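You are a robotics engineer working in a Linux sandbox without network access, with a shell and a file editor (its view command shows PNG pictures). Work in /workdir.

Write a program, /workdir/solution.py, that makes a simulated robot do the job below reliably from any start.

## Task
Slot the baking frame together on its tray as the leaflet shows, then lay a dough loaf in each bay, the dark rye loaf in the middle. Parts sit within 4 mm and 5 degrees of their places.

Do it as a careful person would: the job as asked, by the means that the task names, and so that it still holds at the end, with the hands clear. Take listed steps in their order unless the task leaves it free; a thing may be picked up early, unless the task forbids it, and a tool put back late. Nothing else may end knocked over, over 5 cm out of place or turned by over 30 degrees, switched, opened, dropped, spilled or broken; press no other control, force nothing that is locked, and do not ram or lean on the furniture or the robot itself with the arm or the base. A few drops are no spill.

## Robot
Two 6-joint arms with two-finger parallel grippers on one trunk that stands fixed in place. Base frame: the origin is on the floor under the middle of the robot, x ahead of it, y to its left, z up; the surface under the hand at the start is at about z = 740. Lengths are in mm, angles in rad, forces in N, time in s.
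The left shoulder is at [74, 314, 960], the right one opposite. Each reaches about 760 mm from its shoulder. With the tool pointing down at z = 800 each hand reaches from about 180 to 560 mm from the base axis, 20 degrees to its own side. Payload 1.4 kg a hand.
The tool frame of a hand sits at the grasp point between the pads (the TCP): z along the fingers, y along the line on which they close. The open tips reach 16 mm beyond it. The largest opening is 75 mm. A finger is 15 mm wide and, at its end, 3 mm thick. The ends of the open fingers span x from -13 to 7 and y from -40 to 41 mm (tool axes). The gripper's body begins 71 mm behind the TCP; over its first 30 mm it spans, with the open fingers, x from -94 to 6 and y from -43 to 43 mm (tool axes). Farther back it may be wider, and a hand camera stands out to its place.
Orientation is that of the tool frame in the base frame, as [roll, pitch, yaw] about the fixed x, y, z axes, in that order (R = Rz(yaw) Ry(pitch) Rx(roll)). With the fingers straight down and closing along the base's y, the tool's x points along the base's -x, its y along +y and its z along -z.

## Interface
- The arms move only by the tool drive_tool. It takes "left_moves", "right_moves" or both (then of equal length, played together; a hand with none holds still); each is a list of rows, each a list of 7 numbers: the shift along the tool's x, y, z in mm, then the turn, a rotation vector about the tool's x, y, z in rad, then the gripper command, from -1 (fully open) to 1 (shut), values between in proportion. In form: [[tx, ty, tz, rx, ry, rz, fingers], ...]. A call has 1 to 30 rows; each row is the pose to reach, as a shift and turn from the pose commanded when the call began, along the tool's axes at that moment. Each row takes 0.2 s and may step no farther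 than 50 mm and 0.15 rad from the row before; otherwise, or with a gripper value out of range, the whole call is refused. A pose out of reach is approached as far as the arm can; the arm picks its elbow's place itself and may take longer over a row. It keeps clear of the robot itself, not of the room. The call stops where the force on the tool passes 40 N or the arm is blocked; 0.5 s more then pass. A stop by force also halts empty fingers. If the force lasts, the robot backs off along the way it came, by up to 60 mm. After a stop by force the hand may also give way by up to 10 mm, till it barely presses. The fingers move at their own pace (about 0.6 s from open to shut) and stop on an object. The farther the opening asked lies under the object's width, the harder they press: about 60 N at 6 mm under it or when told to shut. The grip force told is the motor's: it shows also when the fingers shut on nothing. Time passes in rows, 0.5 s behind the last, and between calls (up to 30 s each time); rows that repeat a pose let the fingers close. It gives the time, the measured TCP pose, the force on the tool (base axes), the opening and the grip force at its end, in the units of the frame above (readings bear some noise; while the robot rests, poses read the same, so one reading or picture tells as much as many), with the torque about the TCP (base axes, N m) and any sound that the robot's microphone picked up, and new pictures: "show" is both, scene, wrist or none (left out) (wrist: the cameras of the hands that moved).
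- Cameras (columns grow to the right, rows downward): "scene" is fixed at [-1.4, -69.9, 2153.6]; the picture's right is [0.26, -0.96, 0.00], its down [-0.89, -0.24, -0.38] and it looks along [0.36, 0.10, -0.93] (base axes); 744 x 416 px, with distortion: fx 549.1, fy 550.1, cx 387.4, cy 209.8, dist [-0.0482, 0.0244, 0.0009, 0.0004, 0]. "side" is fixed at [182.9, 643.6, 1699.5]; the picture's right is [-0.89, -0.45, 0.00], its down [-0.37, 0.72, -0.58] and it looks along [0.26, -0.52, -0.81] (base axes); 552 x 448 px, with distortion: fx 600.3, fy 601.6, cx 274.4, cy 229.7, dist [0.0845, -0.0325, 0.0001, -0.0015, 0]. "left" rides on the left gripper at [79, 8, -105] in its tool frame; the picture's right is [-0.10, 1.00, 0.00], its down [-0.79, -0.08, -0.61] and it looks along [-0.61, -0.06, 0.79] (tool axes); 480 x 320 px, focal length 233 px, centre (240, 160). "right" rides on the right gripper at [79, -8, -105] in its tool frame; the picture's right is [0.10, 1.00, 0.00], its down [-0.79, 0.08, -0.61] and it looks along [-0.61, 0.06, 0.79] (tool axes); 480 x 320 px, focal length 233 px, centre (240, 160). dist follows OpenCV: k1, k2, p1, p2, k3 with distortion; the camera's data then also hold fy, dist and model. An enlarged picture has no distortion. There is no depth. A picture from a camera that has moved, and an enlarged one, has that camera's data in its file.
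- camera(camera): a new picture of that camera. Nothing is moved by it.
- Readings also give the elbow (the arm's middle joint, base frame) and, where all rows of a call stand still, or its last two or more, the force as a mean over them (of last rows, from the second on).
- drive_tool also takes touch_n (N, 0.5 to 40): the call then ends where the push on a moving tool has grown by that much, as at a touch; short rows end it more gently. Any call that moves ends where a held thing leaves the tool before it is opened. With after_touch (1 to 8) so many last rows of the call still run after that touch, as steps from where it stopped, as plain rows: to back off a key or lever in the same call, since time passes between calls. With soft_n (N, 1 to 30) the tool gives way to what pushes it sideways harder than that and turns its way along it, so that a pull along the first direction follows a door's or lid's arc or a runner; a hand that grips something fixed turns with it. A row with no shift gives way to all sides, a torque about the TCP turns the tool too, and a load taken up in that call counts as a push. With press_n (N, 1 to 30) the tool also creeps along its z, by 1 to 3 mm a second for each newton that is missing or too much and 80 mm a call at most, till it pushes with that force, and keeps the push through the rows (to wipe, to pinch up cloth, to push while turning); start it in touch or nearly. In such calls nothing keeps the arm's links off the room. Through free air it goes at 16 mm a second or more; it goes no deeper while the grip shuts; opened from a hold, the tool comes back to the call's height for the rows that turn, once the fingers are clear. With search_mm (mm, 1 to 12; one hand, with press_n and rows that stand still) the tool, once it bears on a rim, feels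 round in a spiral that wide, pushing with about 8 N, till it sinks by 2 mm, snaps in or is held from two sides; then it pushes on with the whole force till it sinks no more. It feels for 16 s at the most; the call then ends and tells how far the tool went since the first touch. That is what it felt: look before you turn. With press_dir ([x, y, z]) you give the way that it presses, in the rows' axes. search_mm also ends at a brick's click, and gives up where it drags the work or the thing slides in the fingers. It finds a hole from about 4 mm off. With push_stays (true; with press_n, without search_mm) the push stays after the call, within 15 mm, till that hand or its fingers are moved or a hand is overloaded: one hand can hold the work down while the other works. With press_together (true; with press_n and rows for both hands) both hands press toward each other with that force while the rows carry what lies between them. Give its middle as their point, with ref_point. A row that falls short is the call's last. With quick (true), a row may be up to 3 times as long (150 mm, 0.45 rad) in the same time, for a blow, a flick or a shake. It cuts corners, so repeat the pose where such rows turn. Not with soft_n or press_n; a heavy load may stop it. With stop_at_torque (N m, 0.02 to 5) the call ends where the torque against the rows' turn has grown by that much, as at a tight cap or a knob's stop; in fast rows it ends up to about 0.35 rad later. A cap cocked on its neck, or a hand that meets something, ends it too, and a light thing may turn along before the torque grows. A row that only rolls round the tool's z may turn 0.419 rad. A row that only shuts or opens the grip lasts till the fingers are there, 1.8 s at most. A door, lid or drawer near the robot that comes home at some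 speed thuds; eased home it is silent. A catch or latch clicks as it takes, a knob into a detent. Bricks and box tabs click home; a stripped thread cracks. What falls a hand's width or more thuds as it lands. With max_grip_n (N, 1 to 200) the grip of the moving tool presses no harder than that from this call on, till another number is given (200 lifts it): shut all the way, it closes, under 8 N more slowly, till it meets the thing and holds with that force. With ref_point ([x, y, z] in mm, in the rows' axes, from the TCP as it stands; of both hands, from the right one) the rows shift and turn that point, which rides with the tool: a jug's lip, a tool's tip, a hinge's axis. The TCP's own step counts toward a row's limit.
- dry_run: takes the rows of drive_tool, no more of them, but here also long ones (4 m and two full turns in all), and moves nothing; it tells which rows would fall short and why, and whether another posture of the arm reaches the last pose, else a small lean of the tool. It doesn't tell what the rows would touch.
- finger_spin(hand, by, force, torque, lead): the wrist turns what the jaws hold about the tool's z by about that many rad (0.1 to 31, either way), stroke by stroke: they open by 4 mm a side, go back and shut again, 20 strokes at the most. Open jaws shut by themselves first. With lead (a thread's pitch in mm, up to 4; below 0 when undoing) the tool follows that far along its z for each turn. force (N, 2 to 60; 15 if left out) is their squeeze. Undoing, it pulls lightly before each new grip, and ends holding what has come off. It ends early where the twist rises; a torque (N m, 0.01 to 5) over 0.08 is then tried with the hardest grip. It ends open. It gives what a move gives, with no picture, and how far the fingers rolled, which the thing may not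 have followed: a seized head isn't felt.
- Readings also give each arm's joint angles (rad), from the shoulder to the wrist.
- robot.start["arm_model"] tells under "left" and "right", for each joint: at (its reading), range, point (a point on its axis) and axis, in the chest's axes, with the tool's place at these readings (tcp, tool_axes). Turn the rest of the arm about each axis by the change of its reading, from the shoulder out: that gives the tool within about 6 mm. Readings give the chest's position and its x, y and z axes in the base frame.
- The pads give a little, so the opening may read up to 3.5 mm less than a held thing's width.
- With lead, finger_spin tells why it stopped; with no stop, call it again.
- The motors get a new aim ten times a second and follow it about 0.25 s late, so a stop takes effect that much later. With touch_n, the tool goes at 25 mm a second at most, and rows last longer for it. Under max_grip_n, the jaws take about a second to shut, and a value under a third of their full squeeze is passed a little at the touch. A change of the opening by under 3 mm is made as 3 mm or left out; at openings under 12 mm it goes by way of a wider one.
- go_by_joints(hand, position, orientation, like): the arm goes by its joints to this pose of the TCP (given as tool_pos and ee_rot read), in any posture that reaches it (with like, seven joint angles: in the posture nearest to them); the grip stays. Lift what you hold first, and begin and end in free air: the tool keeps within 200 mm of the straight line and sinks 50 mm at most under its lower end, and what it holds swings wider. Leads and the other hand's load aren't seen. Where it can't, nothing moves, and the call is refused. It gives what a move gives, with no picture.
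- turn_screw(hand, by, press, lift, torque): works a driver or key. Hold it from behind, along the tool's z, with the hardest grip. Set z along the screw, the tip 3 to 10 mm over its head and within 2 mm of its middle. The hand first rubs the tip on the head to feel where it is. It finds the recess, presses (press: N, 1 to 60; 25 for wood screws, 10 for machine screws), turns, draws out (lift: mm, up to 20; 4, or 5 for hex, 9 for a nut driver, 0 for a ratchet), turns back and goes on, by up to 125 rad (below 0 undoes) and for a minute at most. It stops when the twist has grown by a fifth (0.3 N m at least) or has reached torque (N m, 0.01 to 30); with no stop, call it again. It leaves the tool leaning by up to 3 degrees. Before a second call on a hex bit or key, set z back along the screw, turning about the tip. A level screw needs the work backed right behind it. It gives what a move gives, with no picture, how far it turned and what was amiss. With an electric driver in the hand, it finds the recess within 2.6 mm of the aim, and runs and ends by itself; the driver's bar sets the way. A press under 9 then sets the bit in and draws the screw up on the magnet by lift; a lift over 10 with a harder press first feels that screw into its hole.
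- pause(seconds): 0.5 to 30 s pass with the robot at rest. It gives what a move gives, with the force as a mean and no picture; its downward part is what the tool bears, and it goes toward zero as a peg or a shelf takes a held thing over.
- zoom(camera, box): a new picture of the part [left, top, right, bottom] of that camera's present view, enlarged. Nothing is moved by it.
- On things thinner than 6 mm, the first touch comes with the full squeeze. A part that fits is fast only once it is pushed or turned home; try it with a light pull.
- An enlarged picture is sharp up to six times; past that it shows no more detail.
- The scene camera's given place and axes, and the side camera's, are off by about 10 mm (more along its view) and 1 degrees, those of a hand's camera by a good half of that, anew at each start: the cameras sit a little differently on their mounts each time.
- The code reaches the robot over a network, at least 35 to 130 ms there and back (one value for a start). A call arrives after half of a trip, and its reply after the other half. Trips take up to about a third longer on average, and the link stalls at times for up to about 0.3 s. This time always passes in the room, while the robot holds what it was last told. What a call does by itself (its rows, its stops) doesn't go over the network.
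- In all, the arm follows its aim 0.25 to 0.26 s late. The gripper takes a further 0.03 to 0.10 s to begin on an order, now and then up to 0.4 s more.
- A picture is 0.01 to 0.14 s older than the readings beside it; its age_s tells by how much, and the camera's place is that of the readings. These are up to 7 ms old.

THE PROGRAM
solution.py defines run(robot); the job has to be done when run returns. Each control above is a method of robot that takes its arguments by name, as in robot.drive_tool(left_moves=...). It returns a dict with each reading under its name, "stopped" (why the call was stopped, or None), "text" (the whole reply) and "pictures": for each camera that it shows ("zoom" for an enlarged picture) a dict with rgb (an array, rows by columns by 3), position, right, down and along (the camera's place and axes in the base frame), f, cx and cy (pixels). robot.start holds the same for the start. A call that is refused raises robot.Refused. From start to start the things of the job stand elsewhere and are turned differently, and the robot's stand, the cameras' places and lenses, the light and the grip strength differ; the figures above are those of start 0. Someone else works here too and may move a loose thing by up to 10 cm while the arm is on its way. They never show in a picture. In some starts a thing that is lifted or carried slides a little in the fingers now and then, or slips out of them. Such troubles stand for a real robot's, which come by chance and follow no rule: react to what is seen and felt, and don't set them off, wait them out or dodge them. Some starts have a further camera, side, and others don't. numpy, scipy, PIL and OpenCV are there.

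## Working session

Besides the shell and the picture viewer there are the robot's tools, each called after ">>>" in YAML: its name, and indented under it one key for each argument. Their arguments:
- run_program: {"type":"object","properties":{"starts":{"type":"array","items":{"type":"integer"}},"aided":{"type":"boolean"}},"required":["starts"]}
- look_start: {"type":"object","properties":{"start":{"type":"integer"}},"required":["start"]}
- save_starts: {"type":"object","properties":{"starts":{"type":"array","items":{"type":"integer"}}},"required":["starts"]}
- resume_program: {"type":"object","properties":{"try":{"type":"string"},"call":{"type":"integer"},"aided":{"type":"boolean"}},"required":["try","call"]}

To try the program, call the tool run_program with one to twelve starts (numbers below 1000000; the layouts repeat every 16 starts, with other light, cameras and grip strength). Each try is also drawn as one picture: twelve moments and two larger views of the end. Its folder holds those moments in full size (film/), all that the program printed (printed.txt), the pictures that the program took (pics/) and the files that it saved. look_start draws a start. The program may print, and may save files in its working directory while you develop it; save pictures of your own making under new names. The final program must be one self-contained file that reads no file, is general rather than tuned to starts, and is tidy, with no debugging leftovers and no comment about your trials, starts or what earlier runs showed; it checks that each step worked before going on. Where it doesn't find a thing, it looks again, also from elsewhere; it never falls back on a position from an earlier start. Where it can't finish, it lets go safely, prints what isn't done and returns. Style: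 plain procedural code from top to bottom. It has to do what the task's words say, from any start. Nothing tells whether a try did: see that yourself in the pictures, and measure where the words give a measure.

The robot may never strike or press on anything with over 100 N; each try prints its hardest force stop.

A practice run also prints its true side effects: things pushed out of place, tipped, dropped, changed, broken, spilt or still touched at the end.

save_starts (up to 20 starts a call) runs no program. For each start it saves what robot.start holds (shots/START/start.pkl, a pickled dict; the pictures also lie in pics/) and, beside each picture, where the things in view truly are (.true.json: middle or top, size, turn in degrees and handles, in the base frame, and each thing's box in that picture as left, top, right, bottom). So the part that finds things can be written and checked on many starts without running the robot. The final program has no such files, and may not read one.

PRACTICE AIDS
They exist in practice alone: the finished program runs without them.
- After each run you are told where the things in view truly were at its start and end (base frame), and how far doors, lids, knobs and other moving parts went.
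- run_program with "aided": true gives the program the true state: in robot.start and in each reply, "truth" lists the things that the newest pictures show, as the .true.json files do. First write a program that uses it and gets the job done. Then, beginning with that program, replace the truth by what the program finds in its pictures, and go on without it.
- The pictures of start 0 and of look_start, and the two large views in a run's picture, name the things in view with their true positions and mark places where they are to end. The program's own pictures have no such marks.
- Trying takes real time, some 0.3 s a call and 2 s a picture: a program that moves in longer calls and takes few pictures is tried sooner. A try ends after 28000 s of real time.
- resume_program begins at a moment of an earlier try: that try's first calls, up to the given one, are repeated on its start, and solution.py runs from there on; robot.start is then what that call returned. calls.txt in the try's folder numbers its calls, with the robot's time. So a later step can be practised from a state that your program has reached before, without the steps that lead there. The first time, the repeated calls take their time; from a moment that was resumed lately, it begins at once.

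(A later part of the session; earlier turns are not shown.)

```bash
cd /workdir && cat dev/p7.py
```

```text
# ---------------------------------------------------------------- taking and putting

LOAF_SQUEEZE = 3.5
LOAF_RELEASE = 56.0
LOAF_PATS = (49.0, LOAF_RELEASE) * 3  # they stop a loaf rocking and keep it midway between the fingers
LOAF_PINCH = 46.5
LOAF_LOOSE = 47.0  # fingers that stop wider than this have not got a proper hold
BOARD_RELEASE = THICK + 16
FLAT = np.array([1, 1, 0, 0, 0, 1])

# The heights at which a part is checked on its way down, how near it should be there, and how much height counts.
STAGES = {"long": ((22, 2.5, 0.3), (3.5, 1.3, 0.4)),
          "cross": ((HEIGHT + 6, 1.8, 0.3), (SLOT_DEPTH + 6, 1.3, 0.3)),
          "white": ((40, 2.0, 0.3), (0, 1.4, 0.6)),
          "rye": ((40, 2.0, 0.3), (0, 1.4, 0.6))}


def aligned(T, other):
    """T or its half turn, whichever points more like the other pose; the parts look the same either way round."""
    return T @ HALF_TURN if T[:3, 0] @ other[:3, 0] < 0 else T


def offset(thing, goal):
    return step_between(goal, aligned(placed(thing), goal))


def let_go(world, arm, opening):
    thing, arm["held"] = arm["held"], None
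    thing.update(T=placed(thing), parent=None, shape=SHAPES[thing["kind"]])
    set_fingers(world, arm, opening)


def withdraw(world, arm):
    if apply(arm["tool"]["T"], key_points(arm))[:, 2].min() < work_top(world) + 10:
        slide(world, arm, backed(arm["tool"]["T"], 40), 7, free=False)
    rise(world, arm)


def keeps_hold(world, arm):
    """Tells whether the thing is still between the fingers; if not, it is no longer known where it is."""
    thing = arm["held"]
    if thing and not 0.55 < arm["width"] / thing["shape"]["size"][abs(thing["T"][1, :3]).argmax()] < 1.3:
        SAY("DROPPED width %.1f" % arm["width"])  #DEV
        world["things"] = others_than(world, thing)
        let_go(world, arm, min(OPEN, arm["width"] + 12))
        withdraw(world, arm)
    return arm["held"] is not None


def take(world, plan):
    """Shuts the fingers on the thing. Tells whether it was where it should be and is now between them."""
    arm, thing = plan["arm"], plan["thing"]

    def aim(height):
        pose = stance(thing) @ plan["take"]
        points = apply(pose, plan["points"])
        return backed(pose, max(height, (floor_at(world, points) + 1 - points[:, 2]).max()))

    if not travel(world, arm, aim(60), plan["opening"]):
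        return False
    look(world, arm, [thing], [thing])
    if not is_seen(thing) or pose_costs(world, arm, thing, aim(2)[None], plan["points"], 0.02)[0] == np.inf:
        return False
    for height in (corners(thing)[:, 2].max() + 7 - apply(aim(0), plan["points"])[:, 2].min(), 0):
        slide(world, arm, aim(height), 8, height > 0)
        look(world, arm)
        if not is_seen(thing, 0.45 if height else 0.3):
            return False
        settle(world, arm, aim(height), 1.6, 0.3 if height else 0.8, 4, height > 0)
        if not height: SAY("grip miss %.1f" % miss(arm, aim(0), 1))  #DEV
        if miss(arm, aim(height), 0.3 if height else 1) > 8:
            return False
    set_fingers(world, arm, 0, max_grip_n=LOAF_SQUEEZE if is_loaf(thing) else 200)
    if is_loaf(thing) and arm["width"] > LOAF_LOOSE:
        SAY("regrip w%.1f" % arm["width"])  #DEV
        set_fingers(world, arm, LOAF_RELEASE)
        set_fingers(world, arm, 0)
    slip = step_between(arm["tool"]["T"], aim(0)) * (1, 0, 1, 0, 1, 0)
    thing.update(T=nudge(np.eye(4), slip) @ inverse(plan["held"]), parent=arm["tool"], level=False)
    if is_loaf(thing):
        shape, squash = thing["shape"], (1, (arm["width"] + 0.8) / LOAF_SIZE[1], 1)
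        thing["shape"] = dict(shape, hull=shape["hull"] * squash, blocks=shape["blocks"] * squash)
    arm["held"] = thing
    DEV["held"] = inverse(plan["held"])  #DEV
    return keeps_hold(world, arm)


def watch(world, arm, around, widely=False):
    """Looks at the held thing and those around its goal, and follows what has slid. Tells whether all are there."""
    if not keeps_hold(world, arm):
        return False
    views = look(world, arm, [arm["held"]] + around, [arm["held"]] * widely)
    for thing in [t for t in [arm["held"]] + around if t["found"] < (0.45 if is_loaf(t) else 0.62) * t["shown"]]:
        before = dict(thing)
        follow_thing(world, views, thing, 6 if thing["parent"] else 3)
        SAY("stray %s %d/%d -> %d/%d %s" % (thing["kind"], before["found"], before["shown"], thing["found"], thing["shown"], fs(step_between(before["T"], thing["T"]))))  #DEV
        if thing["found"] < max(before["found"] + 0.1 * before["shown"], 0.4 * thing["shown"]):
            thing.update(before)
    return all(is_seen(t) for t in around if t["kind"] != "cross" and t["shown"] > 60)


def guide(world, arm, aim, around, within, upward):
    """Brings the loaded tool to the pose that aim() tells, by trimming and looking. Tells whether it got near."""
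    for _ in range(3):
        if not keeps_hold(world, arm) or (arm["tool"]["T"] - aim())[2, 3] > 9:
            return False
        if not (settle(world, arm, aim(), 0.55 * within, upward) and watch(world, arm, around)):
            return False
        SAY("z%d miss %.1f %s" % (placed(arm["held"])[2, 3], miss(arm, aim()), fs(step_between(aim() @ arm["held"]["T"], placed(arm["held"])))))  #DEV
        if miss(arm, aim()) < within:
            break
    return miss(arm, aim()) < within + 2


def put(world, arm, goal, around):
    """Carries the held thing to the pose that goal() tells and lowers it there. Tells whether it got there.

    With no things around it, the goal is a spot on the bare table.
    """
    thing = arm["held"]

    def aim(height):
        pose = goal() @ inverse(thing["T"])
        if is_loaf(thing) and around:
            height += max(4, FRAME_TOP - apply(pose, FINGER_WAIST)[2])
        return raised(pose, max(height, goal()[2, 3] + 4 - apply(pose, gripper_points(arm["width"]))[:, 2].min()))

    if not (travel(world, arm, aim(0)) and watch(world, arm, around, True)):
        return False
    SAY("in hand " + fs(step_between(DEV["held"], thing["T"])) + " w%.1f" % arm["width"])  #DEV
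    if pose_costs(world, arm, thing, aim(4)[None], gripper_points(20), 0.02)[0] == np.inf:
        return False
    if not around:
        return slide(world, arm, aim(25), 8) and watch(world, arm, []) and slide(world, arm, aim(3), 4, free=False)
    for height, within, upward in STAGES[thing["kind"]]:
        if not (slide(world, arm, aim(height), 6) and guide(world, arm, lambda: aim(height), around, within, upward)):
            return False
    if thing["kind"] == "cross":
        if not dip(world, arm, aim(SLOT_DEPTH - 11)):
            return False
        SAY("dipped " + fs(step_between(raised(goal(), SLOT_DEPTH - 11), placed(thing))))  #DEV
        if not (slide(world, arm, aim(-2), 4, free=False) and watch(world, arm, around)):
            return False
        SAY("seated " + fs(step_between(goal(), placed(thing))))  #DEV
        return corners(thing)[::2, 2].max() - goal()[2, 3] < 12
    return True


def release(world, arm, floor, around):
    """Lets go of the held thing just over its floor and draws back. Tells whether it is seen to rest there."""
    thing = arm["held"]
    let_go(world, arm, (LOAF_RELEASE if around else 64) if is_loaf(thing) else BOARD_RELEASE)
    if is_loaf(thing) and around:
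        set_fingers(world, arm, *LOAF_PATS)
    thing["T"] = upright(*middle(thing)[:2], floor, yaw_of(thing["T"]))
    withdraw(world, arm)
    look(world, arm, [thing] + around, [thing])
    return is_seen(thing)


def set_down(world, arm):
    """Lowers what the hand holds till it rests on something, and lets go."""
    down = -arm["tool"]["T"][2, :3]
    depths = np.arange(0, max(1, corners(arm["held"])[:, 2].min() - TABLE), 5)[:30]
    drive(world, arm, [[*(depth * down).tolist(), 0, 0, 0, 1] for depth in depths], touch_n=15)
    arm.update(command=arm["angles"], anchored=False)
    let_go(world, arm, min(OPEN, arm["width"] + 14))
    withdraw(world, arm)


def set_aside(world, arm, homes=()):
    """Puts what the hand holds back where it came from, or on another free spot that it can reach."""
    thing = arm["held"]
    spots = [spot @ end for spot in [*homes, *free_spots(world, thing)] for end in (np.eye(4), HALF_TURN)]
    if spots:
        costs = pose_costs(world, arm, thing, spots @ inverse(thing["T"]), gripper_points(arm["width"] + 16), 0.05)
        costs += [swing_cost(thing, placed(thing), spot) + np.linalg.norm(spot[:3, 3] - middle(thing)) / 200 for spot in spots]
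        costs[2 * len(homes):] += 2
        spot = spots[costs.argmin()]
        SAY("set aside %.1f %s" % (costs.min(), fmt(spot)))  #DEV
        if put(world, arm, lambda: spot, []):
            release(world, arm, spot[2, 3], [])
    if keeps_hold(world, arm):
        set_down(world, arm)


def carry(world, plan, goal, around):
    """Takes a thing to its goal and lets go. If that fails, it ends on the table and all is looked over again."""
    arm, thing = plan["arm"], plan["thing"]
    grip = stance(thing) @ plan["take"]
    make_way(world, arm)
    if take(world, plan):
        home = upright(*placed(thing)[:3, 3], yaw_of(placed(thing)))
        for _ in range(3):
            if put(world, arm, lambda: goal() @ plan["end"], around) and release(world, arm, goal()[2, 3], around):
                SAY("left at " + fs(offset(thing, goal())))  #DEV
                return
            if not keeps_hold(world, arm):
                break
            SAY("PUT FAILED")  #DEV
            rise(world, arm)
            follow_work(world, arm)
        doubt_things(world)
        if keeps_hold(world, arm):
            set_aside(world, arm, [home])
    doubt_things(world)
    arm["failed"].append(grip)
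    withdraw(world, arm)
    SAY("SEARCH")  #DEV
    search(world, ("tray", thing["kind"]))


def stand_up(world, plan):
    """One hand holds a fallen board up; the other takes it over and sets it down on its edge."""
    board, giver, taker = plan["thing"], plan["arm"], plan["taker"]
    grip = board["T"] @ plan["take"]
    make_way(world, giver)
    if take(world, plan) and travel(world, giver, plan["pose"] @ inverse(board["T"])) and watch(world, giver, [], True):
        costs = takeover_costs(world, taker, board, [placed(board)], [inverse(board["T"])], 0.1).ravel()
        giver["held"] = dict(board)
        board.update(T=placed(board), parent=None)
        SAY("takeover %.1f" % costs.min())  #DEV
        if costs.min() < np.inf and take(world, dict(pick(grips_for(board, True), costs.argmin()), arm=taker, thing=board)):
            let_go(world, giver, OPEN)
            slide(world, giver, backed(giver["tool"]["T"], 60), free=False)
            make_way(world, taker)
            if keeps_hold(world, taker):
                set_aside(world, taker)
        else:
            withdraw(world, taker)
            make_way(world, giver)
            world["things"] = others_than(world, board)
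    if keeps_hold(world, giver):
        world["things"] = others_than(world, board)
        travel(world, giver, grip)
        set_down(world, giver)
    giver["failed"].append(grip)
    withdraw(world, giver)
    SAY("SEARCH")  #DEV
    search(world, ("tray", board["kind"]))


def drag(world, board, goal, around):
    """Shifts the assembled frame on the tray by one of its cross boards."""
    plan = plan_move(world, board, board["T"], goal, snug=True)
    SAY("== drag " + desc(plan) + fs(offset(board, goal)))  #DEV
    if plan["cost"] == np.inf:
        return
    arm = plan["arm"]

    def aim():
        return raised(aligned(goal, placed(board)), 2) @ inverse(board["T"])

    make_way(world, arm)
    if take(world, plan) and slide(world, arm, aim(), 3, free=False):
        guide(world, arm, aim, around, 1.2, 0.45)
    if keeps_hold(world, arm):
        let_go(world, arm, THICK + 12)
    withdraw(world, arm)
    look(world, arm, around, [board] + [t for t in around if t["kind"] != "tray"])


def reach_into_bay(goal, R, point):
    """The tool, turned by R, with its tips as near the point as the bay's boards allow, and its widest opening there."""
    x, _, z = apply(inverse(goal), point)
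    pose = frame(apply(goal, (x, 0, z)) - R @ (-1, 0, 16), R)
    pose = raised(pose, max(0, FRAME_TOP - apply(pose, FINGER_WAIST)[2]))
    outline = np.vstack([np.linspace((6, 0, 16), (6, 0, -24), 20), np.linspace((-8, 0, 16), (-35, 0, -24), 20)])
    x, _, z = apply(inverse(goal) @ pose, outline).T
    x, end = x[z < HEIGHT + 1], SLOTS["cross"][1] - THICK / 2 - 2.5
    shift = np.clip(0, -end - x.min(initial=0), end - x.max(initial=0))
    return frame(shift * goal[:3, 0]) @ pose, LOAF_RELEASE + min(12, 0.4 * (apply(pose, FINGER_WAIST)[2] - FRAME_TOP))


def width_share(along):
    """How wide a loaf is that far from its middle, as a share of its width there."""
    return max(0.1, 1 - (abs(along) / 46.5) ** 2.5) ** 0.4


def nudge_loaf(world, loaf, goal):
    """Reaches into the bay on both sides of a loaf, pinches it lightly and slides it to the bay's middle.

    A loaf that is propped on the frame is taken by its upper half. One that lies to a side is first pinched
    straight at several places, beginning at the end beside which the fingers find most room.
    """
    grips = grips_for(loaf, True)
    ways = ways_to_take(world, loaf, raised(goal, 40), dict(grips, cost=25 * (grips["take"][:, 2, 0] + 0.15) ** 2))
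    plan, step = plan_move(world, loaf, goal, raised(goal, 12), True, ways), offset(loaf, goal)
    SAY("== nudge " + desc(plan) + fs(step))  #DEV
    if plan["cost"] == np.inf:
        return
    arm, R = plan["arm"], (goal @ plan["end"] @ plan["held"])[:3, :3]
    lying = aligned(stance(loaf), goal)

    def station(along):
        return reach_into_bay(goal, R, apply(lying, (along, 0, LOAF_TIPS)))

    def on_loaf(pose):
        return apply(inverse(lying) @ pose, (-1, 0, 16))

    if not loaf["level"]:
        places = [20 * np.sign(lying[2, 0])]
    elif abs(step[1]) + 25 * abs(step[5]) > 3:
        ends = {end: on_loaf(station(38 * end)[0]) for end in (-1, 1)}
        end = min(ends, key=lambda e: abs(ends[e][1]) + width_share(ends[e][0]) * LOAF_SIZE[1] / 2)
        places = [38 * end, 22 * end, -22 * end, 0]
    else:
        places = [0]
    start, opening = station(places[0])
    make_way(world, arm)
    if not travel(world, arm, raised(start, 40), opening):
        return
    look(world, arm)
    slide(world, arm, raised(start, 40), 5)
    settle(world, arm, raised(start, 40), 1.0, 0.6, 4)
    for along in places:
        pose = station(along)[0]
        if along != places[0]:
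            slide(world, arm, raised(arm["tool"]["T"], 9), 5, free=False)
            slide(world, arm, raised(pose, 9), 5, free=False)
        slide(world, arm, pose, 5, free=False)
        look(world, arm)
        settle(world, arm, pose, 1.0, 0.6, 4, free=False)
        SAY("nudge miss " + fs(step_between(pose, arm["tool"]["T"])))  #DEV
        if miss(arm, pose, 1) > 6:
            break
        pinch = LOAF_PINCH * width_share(on_loaf(pose)[0]) * loaf["level"]
        set_fingers(world, arm, *LOAF_PATS[:4 * loaf["level"]], pinch, max_grip_n=LOAF_SQUEEZE)
        if along == places[-1]:
            ahead = (arm["tool"]["T"] - pose)[:3, 3] @ goal[:3, 0] + on_loaf(pose)[0]
            pose = reach_into_bay(goal, R, apply(goal, (ahead, 0, LOAF_TIPS)))[0]
            if miss(arm, pose, 1) > 6:
                slide(world, arm, pose, 3, free=False)
            settle(world, arm, pose, 0.8, 0.5, 4, free=False)
            SAY("nudged " + fs(step_between(pose, arm["tool"]["T"])) + " w%.1f" % arm["width"])  #DEV
        set_fingers(world, arm, LOAF_RELEASE)
        set_fingers(world, arm, *LOAF_PATS)
    withdraw(world, arm)


def follow_work(world, arm):
    """Finds the tray again if it has been moved, and takes what stands on it along."""
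    tray = of_kind(world, "tray")[0]
    if not is_seen(tray):
        views = fixed_views(world, QUARTERS[0])
        found = detect(views, "tray", [arm["held"]])
        if found:
            shift = aligned(found["T"], tray["T"]) @ inverse(tray["T"])
            for thing in [t for t in others_than(world, arm["held"]) if distance_to(tray, t["T"][:3, 3]) < 5]:
                thing["T"] = shift @ thing["T"]
                follow_thing(world, views, thing, 3)


# ---------------------------------------------------------------- the job

FRAME = [("long", y) for y in SLOTS["cross"]] + [("cross", x) for x in SLOTS["long"]]
BAYS = [("white", 88.0), ("rye", 0.0), ("white", -88.0)]
PLACES = FRAME + BAYS
NAMES = {"long": "long side", "cross": "cross board", "white": "white loaf", "rye": "rye loaf"}


def place_on_tray(world, kind, at):
    """Where the leaflet has the part: at tells how far from the middle of the tray."""
    T = of_kind(world, "tray")[0]["T"]
    tray = upright(*T[:2, 3], TABLE + TRAY_FLOOR, yaw_of(T) % np.pi)
    return tray @ (upright(0, at, 0, 0) if kind == "long" else upright(at, 0, 0, np.pi / 2))


def occupant(world, kind, at):
    for thing in of_kind(world, kind):
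        step = offset(thing, place_on_tray(world, kind, at))
        turned = np.linalg.norm(step[5 if is_loaf(thing) else 3:])
        if not thing["parent"] and np.hypot(step[0] / 1.5, step[1]) < 25 and turned < 0.6:
            return thing
    return None


def misplacement(world, kind, at):
    """The step from the part's place on the tray to the part."""
    thing = occupant(world, kind, at)
    return offset(thing, place_on_tray(world, kind, at)) if thing and thing["level"] else np.full(6, np.inf)


def is_within(step, share=1.0):
    """Whether a misplacement is within that share of what the task allows."""
    return np.hypot(*step[:2]) <= 4 * share and abs(step[5]) <= 5 * DEG * share


def goal_for(world, kind, at):
    """The part's place, adapted to the long sides that stand already."""
    goal = place_on_tray(world, kind, at)
    sides = [(y, occupant(world, "long", y)) for y in SLOTS["cross"] if kind != "long" or y != at]
    sides = [nudge(place_on_tray(world, "long", y), offset(t, place_on_tray(world, "long", y))) for y, t in sides if t]
    if kind == "long":
        return nudge(goal, 0.6 * step_between(goal, sides[0] @ upright(0, 2 * at, 0, 0)) * FLAT) if sides else goal
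    if len(sides) < 2:
        return goal
    a, b = (apply(T, (at, 0, 0)) for T in sides)
    adapted = upright(*(a + b)[:2] / 2, goal[2, 3], np.arctan2(*(b - a)[[1, 0]]))
    return adapted @ frame((np.clip(step_between(adapted, goal)[0], -3, 3) * (kind in LOAVES), 0, 0))


def crosses_in(world):
    return sum(occupant(world, "cross", x) is not None for x in SLOTS["long"])


def is_seated(world, kind, at, slack):
    """Whether the part sits well enough to go on; slack widens the limit for a long side that can still swing."""
    thing = occupant(world, kind, at)
    if not thing or not thing["level"]:
        return False
    if kind != "long" or crosses_in(world) > 1:
        return True
    step = offset(thing, goal_for(world, kind, at))
    return max(abs(step[0]), abs(step[1]) + SLOTS["long"][-1] * abs(step[5])) < slack * (4.5 if crosses_in(world) else 1.7)


def bring(world, kind, at):
    """Makes one move toward filling a place."""
    if lacking(world, (kind,)):
        search(world, ("tray", kind))
        if not of_kind(world, "tray") or is_seated(world, kind, at, 1):
            return
    for board in of_kind(world, *LENGTH):
        if abs(board["T"][2, 2]) < 0.55 and (handover := plan_handover(world, board))["cost"] < np.inf:
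            SAY("== stand up %s %s %.1f %s" % (board["kind"], handover["arm"]["hand"], handover["cost"], fmt(handover["pose"])))  #DEV
            stand_up(world, handover)
            return
    there, goal = occupant(world, kind, at), goal_for(world, kind, at)
    if there and kind == "long" and crosses_in(world):
        drag(world, there, goal, of_kind(world, "tray"))
        return
    if there and is_loaf(there) and middle(there)[2] < FRAME_TOP:
        nudge_loaf(world, there, goal)
        there["doubtful"] = True
        search(world, ("tray", kind))
        return
    used = [occupant(world, *place) for place in PLACES if place != (kind, at)]
    things = [t for t in others_than(world, *used) if t["kind"] == kind and stance(t)[2, 2] >= 0.55]
    things = [there] if there else [t for t in things if is_over_tray(world, t)] or things
    if not things:
        return
    goal = raised(goal, 12 * (kind in LOAVES))
    plan = plan_direct(world, things, goal, kind in LOAVES)
    SAY("== %s %s %s" % (kind, at, desc(plan)))  #DEV
    if plan["cost"] > 18:
        make_way(world, None)
        find_plank(world, overview(world))
        for thing in things:
            peek(world, handiest_arm(world, thing), middle(thing), 0, [thing])
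        plan, detour = (planner(world, things, goal, kind in LOAVES) for planner in (plan_direct, plan_detour))
        SAY("== detour %s %s" % (desc(detour), fmt(detour.get("spot", goal))))  #DEV
        if detour["cost"] + 8 < plan["cost"]:
            carry(world, detour, lambda: detour["spot"], [])
            return
    if plan["cost"] < np.inf:
        around = of_kind(world, "tray") + [t for t in used if t and not is_loaf(t)]
        carry(world, plan, lambda: goal_for(world, kind, at), around)


def centre_frame(world):
    """Drags the assembled frame toward the middle of the tray, if it stands off that. Tells whether it did."""
    steps = {place: misplacement(world, *place) for place in FRAME}
    if world["drags"] >= 4 or all(is_within(step, 0.65 + 0.08 * world["drags"]) for step in steps.values()):
        return False
    world["drags"] += 1
    worst = max((FRAME[2], FRAME[-1]), key=lambda p: np.hypot(*steps[p][:2]) + SLOTS["cross"][1] * abs(steps[p][5]))
    around = of_kind(world, "tray") + [occupant(world, *place) for place in FRAME if place != worst]
    drag(world, occupant(world, *worst), place_on_tray(world, *worst), around)
    return True


def touch_up(world):
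    """Pats the loaves that lie too far off their places and off the middle of their bays. Tells whether there were any."""
    crooked = [bay for bay in BAYS if occupant(world, *bay) and not is_within(misplacement(world, *bay), 0.72)
               and not is_within(offset(occupant(world, *bay), goal_for(world, *bay)), 0.3)]
    for place in crooked:
        nudge_loaf(world, occupant(world, *place), goal_for(world, *place))
    return bool(crooked)


def inspect(world):
    """Looks the work over closely, with the arms aside."""
    search(world, ("tray",))
    if of_kind(world, "tray"):
        look(world, None, of_kind(world, "tray"))
        SAY("inspect " + " ".join("%s(%.1f %.1f %.1f)" % (p[0][0], *(misplacement(world, *p)[[0, 1, 5]] / (1, 1, DEG))) for p in PLACES))  #DEV


def assemble(world):
    """Fills the places in their order, and goes back to any whose part doesn't sit well."""
    tries = dict.fromkeys(PLACES + [None], 0)
    inspected = False
    while of_kind(world, "tray"):
        places = FRAME + [bay for bay in BAYS if tries[bay] < 8]
        place = next((p for p in places if not is_seated(world, *p, 1 + 0.1 * tries[p])), None)
        if place is None and not inspected:
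            inspect(world)
            inspected = True
            continue
        tries[place] += 1
        if tries[place] > 8:
            return
        inspected = False
        if place in FRAME:
            bring(world, *place)
        elif centre_frame(world):
            inspect(world)
        elif place:
            bring(world, *place)
        elif not touch_up(world):
            return


def report(world):
    if not of_kind(world, "tray"):
        print("Not done: the tray was not found.")
        return
    steps = [(kind, at, misplacement(world, kind, at)) for kind, at in PLACES]
    SAY("FINAL " + " ".join("%s(%.1f %.1f %.1f)" % (k[0], s[0], s[1], s[5] / DEG) for k, _, s in steps))  #DEV
    undone = ["the %s %+.0f mm from the tray's middle" % (NAMES[kind], at)
              for kind, at, step in steps if not is_within(step)]
    print("Not in place: " + "; ".join(undone) + "." if undone else "The frame is together and the loaves are in their bays.")


def run(robot):
    start = robot.start
    world = dict(robot=robot, arms=[make_arm(start, hand) for hand in SIDE], things=[], planks=[], cameras=[], drags=0, begun=False)
    for name in ("scene", "side"):
        if name in start["pictures"]:
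            picture = start["pictures"][name]
            camera = node(camera_pose(picture), spread((8, 8, 15), 0.7), name=name, gains=colour_cast([picture]))
            camera["whole"] = make_view(picture, camera)
            world["cameras"].append(camera)
    try:
        make_way(world, None)
        calibrate_fixed(world)
        for arm in world["arms"]:
            calibrate_arm(world, arm)
        if lacking(world, ("tray", "long", "cross")):
            search(world, ("tray", "long", "cross"))
        if of_kind(world, "tray"):
            world["ground"] = Delaunay(surroundings(of_kind(world, "tray", "long", "cross") + world["planks"], 20)[:, :2])
            world["begun"] = True
            assemble(world)
    except robot.Refused as refusal:
        print("The robot refused a call:", refusal)
        for arm in world["arms"]:
            if arm["held"]:
                set_down(world, arm)
    make_way(world, None)
    report(world)
```

```bash
cd /workdir && cat dev/p5.py
```

```text
# ---------------------------------------------------------------- finding things

CELL = 2.5
GRID = np.stack(np.meshgrid(np.arange(60, 860, CELL), np.arange(-680, 680, CELL), indexing="ij"), -1)
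UNSEEN = 0.4


def is_loaf(thing):
    return thing["kind"] in LOAVES


def corners(thing, T=None):
    a, b, h = thing["shape"]["size"]
    return apply(placed(thing) if T is None else T, box((-a / 2, a / 2), (-b / 2, b / 2), (0, h)))


def middle(thing):
    return corners(thing).mean(0)


def distance_to(thing, points):
    """Distance of points from the thing's box; below zero inside it."""
    half = thing["shape"]["size"] / 2
    beyond = abs(apply(inverse(placed(thing)), points) - UP * half[2]) - half
    return np.linalg.norm(np.maximum(beyond, 0), axis=-1) + np.minimum(beyond.max(-1), 0)


def resting_cov(thing, shift, angle, lift=0.1, tilt=0.1):
    """How unsure the pose of a resting thing is: along the table and about the upright, and out of that."""
    R = np.kron(np.eye(2), placed(thing)[:3, :3])
    return R.T @ spread((shift, shift, lift), (tilt, tilt, angle)) @ R


def evidence_for(view, colour, known):
    """From 0 to 1, how much each pixel looks like that colour; UNSEEN behind the robot and the known things."""
    image = cv2.GaussianBlur(view["image"], (0, 0), 0.8)
    warm, yellow, light = warmth(image), yellowness(image), brightness(image)
    light = light - np.percentile(light, 75)
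    evidence = {"wood": ramp(warm, 0.25, 0.42) * ramp(yellow, 0.01, 0.05),
                "white": ramp(yellow, 0.03, 0.07) * ramp(warm, 0.48, 0.38),
                "rye": ramp(warm, 0.22, 0.38) * ramp(yellow, 0.03, -0.02) * ramp(light, -0.1, -0.45),
                "dark": ramp(light, -0.3, -0.7) * ramp(warm, 0.25, 0.1),
                "plank": ramp(warm, 0.12, 0.28) * ramp(yellow, 0.08, 0.04)}[colour].astype(np.float32)
    for block in view["screens"] + [corners(t) for t in known if t["kind"] != "tray"]:
        pixels, depth = project(view, block)
        if depth.min() > 10:
            cv2.fillConvexPoly(evidence, cv2.convexHull(np.round(pixels).astype(np.int32)), UNSEEN)
    return evidence


def from_above(view, image, z):
    """The picture as a map of the level z."""
    pixels, depth = project(view, np.dstack([GRID, np.full(GRID.shape[:2], z)]))
    pixels[depth < 25] = -9
    return cv2.remap(image, pixels.astype(np.float32), None, cv2.INTER_LINEAR, borderValue=UNSEEN)


def grain(view, z):
    """The direction of the edges in a map of the level z, as cosine and sine of twice their normal's angle."""
    red = np.log(cv2.GaussianBlur(view["image"], (0, 0), 0.8)[..., 0] + 12)
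    gx, gy = np.gradient(from_above(view, red, z))
    power = gx ** 2 + gy ** 2 + 0.025 ** 2
    return (gx ** 2 - gy ** 2) / power, 2 * gx * gy / power


def guesses(view, kind, roll, floor, known, count=5):
    """Scored poses at which such a thing, rolled about its length and resting at that height, fits the picture."""
    shape = SHAPES[kind]
    rolled = frame(R=turn((roll, 0, 0))) @ frame(-UP * shape["size"][2] / 2)
    a, b, h = abs(rolled[:3, :3] @ shape["size"]) / 2
    loaf = kind in LOAVES
    centre = floor + h + (PLANK_SIZE[2] / 2 if loaf else 0)
    evidence = evidence_for(view, shape["colour"], known)
    footprint = np.min([from_above(view, evidence, centre + s * h * (0.4 if loaf else 0.9)) for s in (-1, 1)], 0)
    edges = grain(view, centre) if loaf else ()
    steps = np.arange(-int((a + b + 14) / CELL), int((a + b + 14) / CELL) + 1) * CELL
    x, y = np.meshgrid(steps, steps, indexing="ij")
    yaws = np.arange(0, np.pi, 0.2 if loaf else 4 / a)
    scores = []
    for yaw in yaws:
        u, v = abs(x * np.cos(yaw) + y * np.sin(yaw)), abs(y * np.cos(yaw) - x * np.sin(yaw))
        beyond = np.hypot(np.maximum(u - a + b, 0), v) - b if loaf else np.maximum(u - a, v - b)
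        inside, ring = beyond < 0, (beyond > 2) & (beyond < 12)
        sides, ends = ring & (u < 0.9 * a), ring & (v < b)
        score = cv2.filter2D(footprint, -1, inside / inside.sum() - 0.35 * sides / sides.sum() - 0.25 * ends / ends.sum())
        if loaf:
            rim, normal = abs(beyond) < 2.5, np.arctan2(*np.gradient(beyond)[::-1])
            score *= 0.6 + sum(cv2.filter2D(e, -1, f(2 * normal) * rim / rim.sum()) for e, f in zip(edges, (np.cos, np.sin)))
        scores.append(score)
    best, which = np.max(scores, 0), np.argmax(scores, 0)
    peaks = np.argwhere((best >= cv2.dilate(best, np.ones((9, 9)))) & (best > 0.33))
    peaks = sorted(map(tuple, peaks), key=lambda p: -best[p])[:count]
    return [node(upright(*GRID[p], centre, yaws[which[p]]) @ rolled, None, kind=kind, shape=shape, score=best[p],
                 view=view, eye=placed(view["camera"])[:3, 3]) for p in peaks]


def overlaps(thing, others):
    length = thing["shape"]["size"][0]
    spine = middle(thing) + np.outer(np.linspace(-0.45, 0.45, 20) * length, placed(thing)[:3, 0])
    return any(np.mean(distance_to(other, spine) < 2) > 0.35 for other in others if not {"tray", "plank"} & {other["kind"], thing["kind"]})


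def is_cut_off(board):
    """Whether a board reaches the border of its picture, so that its length doesn't show."""
    ends = middle(board) + np.outer((-1, 1), placed(board)[:3, 0]) * (board["shape"]["size"][0] / 2 + 12)
    return not in_picture(board["view"], project(board["view"], ends)[0]).all()


def detect(views, kind, known, fallen=False):
    """The clearest thing of that kind that the views show apart from the known things, or None."""
    rolls = (0, np.pi / 2, -np.pi / 2) if fallen and kind in LENGTH else (0,)
    floors = (TABLE, FRAME_TOP) if fallen and kind != "tray" else (TABLE,)
    ranked = [g for view, roll, floor in itertools.product(views, rolls, floors)
              for g in guesses(view, kind, roll, floor, known)
              if floor == TABLE or any(distance_to(t, middle(g)) < 70 for t in known if t["kind"] in LENGTH)]
    best, record = None, 1.15
    for thing in sorted((g for g in ranked if not (kind in LENGTH and is_cut_off(g))), key=lambda g: -g["score"])[:12]:
        if thing["score"] + 0.88 < record or overlaps(thing, known):
            continue
        loose = (5, 9) if is_loaf(thing) else (6, 10) if abs(thing["T"][2, 2]) < 0.5 else (0.1, 0.1)
        thing["cov"] = resting_cov(thing, 3, 5 if is_loaf(thing) else 2, *loose)
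        fit([thing.pop("view")], [thing], [thing], known, coarse=[thing])
        CAND.append(thing)  #DEV
        if thing["matched"] > max(0.45, record - thing["score"]) and not overlaps(thing, known):
            best, record = thing, thing["matched"] + thing["score"]
    return best


# ---------------------------------------------------------------- looking

PARTS = {"tray": 1, "long": 2, "cross": 4, "rye": 1, "white": 2}
LOOSE_MOUNT = spread((12, 12, 20), 1.0)
QUARTERS = (box((170, 740), (-330, 560), (TABLE, TABLE + HEIGHT)), box((110, 790), (-620, -60), (TABLE, TABLE + HEIGHT)))


def screens(world, own=None):
    """The robot's blocks; of the arm whose camera looks, only its fingers and palm."""
    blocks = [corners(beam(world["arms"][0]))]
    for arm in world["arms"]:
        blocks += arm_blocks(arm)[:9 if arm is own else None]
    return blocks


def hand_view(world, arm):
    expect_tool(arm)
    picture = world["robot"].camera(camera=arm["hand"])["pictures"][arm["hand"]]
    return make_view(picture, arm["camera"], screens(world, arm))


def fixed_views(world, points, cameras=None):
    """An enlarged picture of the room round these points from each fixed camera."""
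    views = []
    for camera in cameras or world["cameras"]:
        size = np.array(camera["whole"]["image"].shape[1::-1])
        pixels = project(camera["whole"], points)[0]
        low, high = np.clip(pixels.min(0), 0, size), np.clip(pixels.max(0), 0, size)
        if (high - low).min() > 20:
            reply = world["robot"].zoom(camera=camera["name"], box=[int(v) for v in (*low, *high)])
            views.append(make_view(reply["pictures"]["zoom"], camera, screens(world)))
    return views


def surroundings(things, margin=30):
    return (np.vstack([corners(t) for t in things])[:, None] + box((-margin, margin), (-margin, margin), (0,))).reshape(-1, 3)


def others_than(world, *things):
    return [t for t in world["things"] if not any(t is thing for thing in things)]


def of_kind(world, *kinds):
    return [t for t in world["things"] if t["kind"] in kinds]


def leeway(thing, scale):
    """The covariance of a thing that may have moved by about that many mm, as the fingers or its support let it."""
    if thing["parent"]:
        turns = (0.15, 1.6 * scale, 0.5 * scale) if is_loaf(thing) else (0.15, scale, 0.15)
        return spread((1.5 * scale, 0.2, scale), turns)
    if thing["kind"] == "tray":
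        return resting_cov(thing, 0.7 * scale, 0.2 * scale, 0.02, 0.01)
    if thing.get("level"):
        return resting_cov(thing, scale, (2 if is_loaf(thing) else 0.5) * scale, 0.02, 0.02)
    if is_loaf(thing):
        return spread(1.3 * scale, (4 * scale, 2 * scale, 2 * scale))
    return resting_cov(thing, scale, 0.5 * scale, 0.6 * scale, 0.6 * scale)


def floor_at(world, points):
    """The height of the table, the tray's floor or the plank under these points."""
    flat = np.asarray(points) * (1, 1, 0) + UP * (TABLE + 1)
    supports = [(t, TRAY_FLOOR) for t in of_kind(world, "tray")] + [(t, PLANK_SIZE[2]) for t in world["planks"]]
    return flat[..., 2] - 1 + sum(height * (distance_to(t, flat) < 0) for t, height in supports)


def is_over_tray(world, thing):
    return floor_at(world, middle(thing)) == TABLE + TRAY_FLOOR


def set_level(world, thing):
    """Puts a board that was seen all but flat on the table or the tray exactly on it, and a loaf on the tray too."""
    floor, T = floor_at(world, middle(thing)), thing["T"]
    if is_loaf(thing):
        near = is_over_tray(world, thing) and abs(middle(thing)[2] - LOAF_SIZE[2] / 2 - floor) < 9
    else:
        near = thing["kind"] != "tray" and abs(corners(thing)[::2, 2] - floor).max() < 8
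    thing["level"] = bool(near) and not thing["parent"]
    if thing["level"]:
        thing["T"] = upright(*apply(T, 0.6 * thing["shape"]["size"][2] * UP)[:2], floor, yaw_of(T))


def fitness(thing):
    return thing["found"] - 0.5 * thing["shown"]


def follow_thing(world, views, thing, scale):
    """Finds a thing again that may have moved by a few times that many mm. In doubt, each view leads a search."""
    others, trials = others_than(world, thing), []
    for leading in [views, []] + [[view] for view in views]:
        trial = dict(thing, cov=leeway(thing, scale))
        if leading:
            fit(leading, [trial], [trial], others, coarse=[trial])
        if leading is not views:
            fit(views, [trial], [trial], others)
        trials.append(trial)
        if trial["found"] >= 0.75 * trial["shown"]:
            break
    thing.update(max(trials, key=fitness))
    set_level(world, thing)


def look(world, arm, around=(), moved=()):
    """Corrects the hand's pose and the things' by new pictures. Things that may have moved are sought widely.

    The fixed cameras join in where things to look around are given; over the tray, the second is tuned to the first.
    """
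    views = (fixed_views(world, surroundings(around)) if around else []) + ([hand_view(world, arm)] if arm else [])
    tools = [arm["tool"]] if arm else []
    tuned = world["cameras"][1:] if any(t["kind"] == "tray" for t in around) else []
    before = [t["T"] for t in world["things"]]
    for thing in moved:
        follow_thing(world, views, thing, 3)
    for thing in world["things"]:
        half_hidden = is_loaf(thing) and thing["parent"] and placed(thing)[2, 3] < FRAME_TOP - 25
        thing["cov"] = leeway(thing, 0.01 if half_hidden else 0.6)
    unsure = [t for t in tools if np.trace(t["cov"][:3, :3]) > 8]
    cov = fit(views, world["things"], tools + world["things"] + tuned, coarse=unsure)
    for thing, T in zip(world["things"], before):
        if thing["matched"] < 0.35:
            thing["T"] = T
    for camera in tuned:
        camera["cov"] = np.linalg.inv(0.7 * np.linalg.inv(cov[-6:, -6:]) + 0.3 * np.linalg.inv(LOOSE_MOUNT))
    LOOKED(world, arm, views, moved)  #DEV
    if arm and views[-1]["found"] > 0.5 * views[-1]["shown"]:
        learn_errors(arm, cov[:6, :6])
    return views


def is_seen(thing, share=0.55):
    return thing["matched"] > share and thing["found"] > 0.7 * share * thing["shown"]


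def lacking(world, kinds):
    return [kind for kind in kinds if len(of_kind(world, kind)) < PARTS[kind]]


def add_things(world, views, kinds):
    """Adds what the views show of the things of those kinds that are not known yet."""
    for kind in kinds:
        while lacking(world, (kind,)) and (thing := detect(views, kind, world["things"], world["begun"])):
            thing["doubtful"] = world["begun"] and kind != "tray"
            world["things"].append(thing)
            set_level(world, thing)
            SAY("found %s %.2f %.2f %s" % (kind, thing["score"], thing["matched"], fmt(thing["T"])))  #DEV


def find_plank(world, views):
    plank = detect(views, "plank", world["things"])
    world["planks"] = [plank] if plank else []


def calibrate_fixed(world):
    """Finds the things in the fixed cameras' pictures, and puts those cameras right by them."""
    views, cameras = [], []
    for camera in world["cameras"]:
        own = fixed_views(world, QUARTERS[0], [camera]) + fixed_views(world, QUARTERS[1], [camera])
        solid = of_kind(world, "tray", "long", "cross")
        if solid:
            camera["cov"] = LOOSE_MOUNT
            fit(own, solid, [camera], coarse=[camera])
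            if sum(v["found"] for v in own) < 0.35 * sum(v["shown"] for v in own) + 100:
                continue
        add_things(world, own, ("tray", "long", "cross"))
        views, cameras = views + own, cameras + [camera]
        for thing in world["things"]:
            thing["cov"] = resting_cov(thing, 15, 3, 0.02, 0.02)
        fit(views, world["things"], cameras + world["things"])
    world["cameras"] = cameras
    add_things(world, views, LOAVES)
    find_plank(world, views)
    LOOKED(world, None, views, world["things"])  #DEV


def calibrate_mount(arm, pictures):
    """Puts the hand's camera right by the open fingers in its pictures. Tells whether both were clear."""
    fingers = [node(frame((0, side * OPEN / 2, 0)), None, arm["tool"], shape=finger_shape(side, SIDE[arm["hand"]]))
               for side in (-1, 1)]
    fit([make_view(p, arm["camera"]) for p in pictures], fingers, [arm["camera"]], coarse=[arm["camera"]])
    return min(f["matched"] for f in fingers) > 0.7


def lookout(arm, point, heading, tilt):
    """The reachable pose nearest to one from which the hand's camera sees the point clear of the fingers."""
    heading += np.arctan2(*(point - foot(arm))[[1, 0]])
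    place = point - (30 + 200 * np.tan(tilt)) * np.array([np.cos(heading), np.sin(heading), 0])
    out = unit((place - foot(arm)) * (1, 1, 0))
    for shift in sorted(range(-400, 250, 20), key=abs):
        pose = tool_pose(*(place + shift * out)[:2], TABLE + 170, heading, tilt)
        if solve_angles(arm, pose)[1] > 0.1:
            break
    return pose


def peek(world, arm, point, heading=0.0, things=()):
    """The hand's view of a point; at one near the robot it looks back from the front, past the beam."""
    tilt = np.interp(np.linalg.norm((point - foot(arm))[:2]), (190, 300, 600), (-25, 3, 15)) * DEG
    make_way(world, arm)
    travel(world, arm, lookout(arm, point, heading, tilt), OPEN)
    return dict(look(world, arm, things, things)[-1], camera=node(placed(arm["camera"]), None))


def make_way(world, arm):
    for other in world["arms"]:
        if other is not arm:
            park(world, other)


def calibrate_arm(world, arm):
    """Learns the errors of the hand's camera and of the arm by looking at the work in several postures."""
    make_way(world, arm)
    side, pictures = SIDE[arm["hand"]], [world["robot"].start["pictures"][arm["hand"]]]
    tray = middle(of_kind(world, "tray")[0]) if of_kind(world, "tray") else WORK_MIDDLE
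    mounted = False
    for shift, heading, tilt in (((40, 120), 0, 12), ((90, 60), -50, 10), ((40, 180), 35, 0), ((0, -20), 0, 25)):
        travel(world, arm, lookout(arm, tray + (shift[0], side * shift[1], 0), side * heading * DEG, tilt * DEG))
        if not mounted:
            pictures.append(world["robot"].camera(camera=arm["hand"])["pictures"][arm["hand"]])
            arm["camera"]["gains"] = colour_cast(pictures)
            mounted = calibrate_mount(arm, pictures)
        look(world, arm)


def refresh(world, views):
    """Follows the things that these views don't show where they were, and adds those that are lacking."""
    for thing in world["things"]:
        thing["cov"] = leeway(thing, 0.6)
    if world["things"]:
        fit(views, world["things"], world["things"])
    for thing in [t for t in world["things"] if not t["parent"] and t["shown"] > 30 and not is_seen(t)]:
        follow_thing(world, views, thing, 4)
        thing["doubtful"] = thing["kind"] != "tray"
        if not is_seen(thing):
            SAY("lost %s %.2f %d/%d" % (thing["kind"], thing["matched"], thing["found"], thing["shown"]))  #DEV
            world["things"] = others_than(world, thing)
    add_things(world, views, PARTS)


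def likely_pose(views, thing, known, seed):
    """The pose of a thing's middle, near the line along which it was seen, at which all views show its colour."""
    rng = np.random.default_rng(seed)
    size, ray = thing["shape"]["size"], thing["eye"] - middle(thing)
    body = box(*(np.linspace(-1, 1, n) for n in (7, 2, 3))) * size * (0.33 if is_loaf(thing) else 0.46)
    maps = [evidence_for(view, thing["shape"]["colour"], known) for view in views]
    heights = rng.uniform(TABLE, FRAME_TOP + 40, 100) - middle(thing)[2]
    best = np.c_[middle(thing) + np.outer(heights / ray[2], ray), np.tile((yaw_of(thing["T"]), 0, 0), (100, 1))]
    for width in (1, 0.5, 0.35, 0.25, 0.15, 0.08):
        scatter = width * np.array([16, 16, 12, 0.5, 0.35, 0 if is_loaf(thing) else 1.2])
        trials = best[rng.integers(len(best), size=3000)] + scatter * rng.normal(size=(3000, 6))
        points = body @ Rotation.from_euler("ZYX", trials[:, 3:]).as_matrix().swapaxes(1, 2) + trials[:, None, :3]
        score = -np.mean(points[..., 2] < TABLE - 3, 1) * len(views)
        for view, evidence in zip(views, maps):
            pixels = project(view, points)[0]
            score += np.where(in_picture(view, pixels), read_pixels(evidence, pixels), UNSEEN).mean(1)
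        best = trials[np.argsort(-score)[:40]]
    return frame(best[0, :3], Rotation.from_euler("ZYX", best[0, 3:]).as_matrix())


def locate(views, thing, known):
    """Finds how a thing lies that may have fallen any way up."""
    half, fits = frame(UP * thing["shape"]["size"][2] / 2), []
    poses = [thing["T"] @ half] + [likely_pose(views, thing, known, seed) for seed in range(8)]
    for T, roll in itertools.product(poses, (0,) if is_loaf(thing) else (0, np.pi)):
        pivot = node(T @ frame(R=turn((roll, 0, 0))), spread(6, (3, 10, 8) if is_loaf(thing) else (14, 5, 4)))
        trial = dict(thing, T=inverse(half), parent=pivot)
        fit(views, [trial], [pivot], known, coarse=[pivot])
        fits.append(dict(trial, T=placed(trial), parent=None, doubtful=False))
        CAND.append(fits[-1])  #DEV
    thing.update(max(fits, key=fitness))


def handiest_arm(world, thing):
    return min(world["arms"], key=lambda arm: abs(np.linalg.norm((middle(thing) - foot(arm))[:2]) - 400))


def examine(world, thing):
    """Looks from several sides at a thing that may have fallen. Forgets it if it isn't there."""
    arm = handiest_arm(world, thing)
    world["things"] = others_than(world, thing)
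    make_way(world, None)
    views = fixed_views(world, surroundings([thing], 70))
    views += [peek(world, arm, middle(thing), heading * DEG) for heading in (-35, 35)]
    locate(views, thing, world["things"])
    fit(views, [thing], [thing], world["things"], reaches=(2,)); LOOKED(world, None, views, [thing])  #DEV
    SAY("examined %s %d/%d %s" % (thing["kind"], thing["found"], thing["shown"], fmt(thing["T"])))  #DEV
    if is_seen(thing):
        world["things"].append(thing)
        set_level(world, thing)


def doubt_things(world):
    """Marks the parts that the last pictures didn't show as they are thought to lie."""
    for thing in of_kind(world, *LENGTH, *LOAVES):
        thing["doubtful"] |= thing["worst"] < 0.45


def overview(world):
    return fixed_views(world, QUARTERS[0]) + fixed_views(world, QUARTERS[1])


def search(world, kinds):
    """Looks over the table with the arms aside, and then with the hands' cameras for what is lacking or doubtful."""
    make_way(world, None)
    refresh(world, overview(world))
    stations = (170, 460), (300, 420), (250, 180), (450, 380), (430, 60), (620, 330), (620, 60), (400, 600)
    for arm, (x, y) in itertools.product(world["arms"][::-1 if kinds[-1] in LOAVES else 1], stations):
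        if lacking(world, kinds):
            add_things(world, [peek(world, arm, np.array([x, SIDE[arm["hand"]] * y, TABLE]))], kinds)
    for _ in range(2):
        for thing in [t for t in world["things"] if t["doubtful"]]:
            examine(world, thing)
            doubt_things(world)
```

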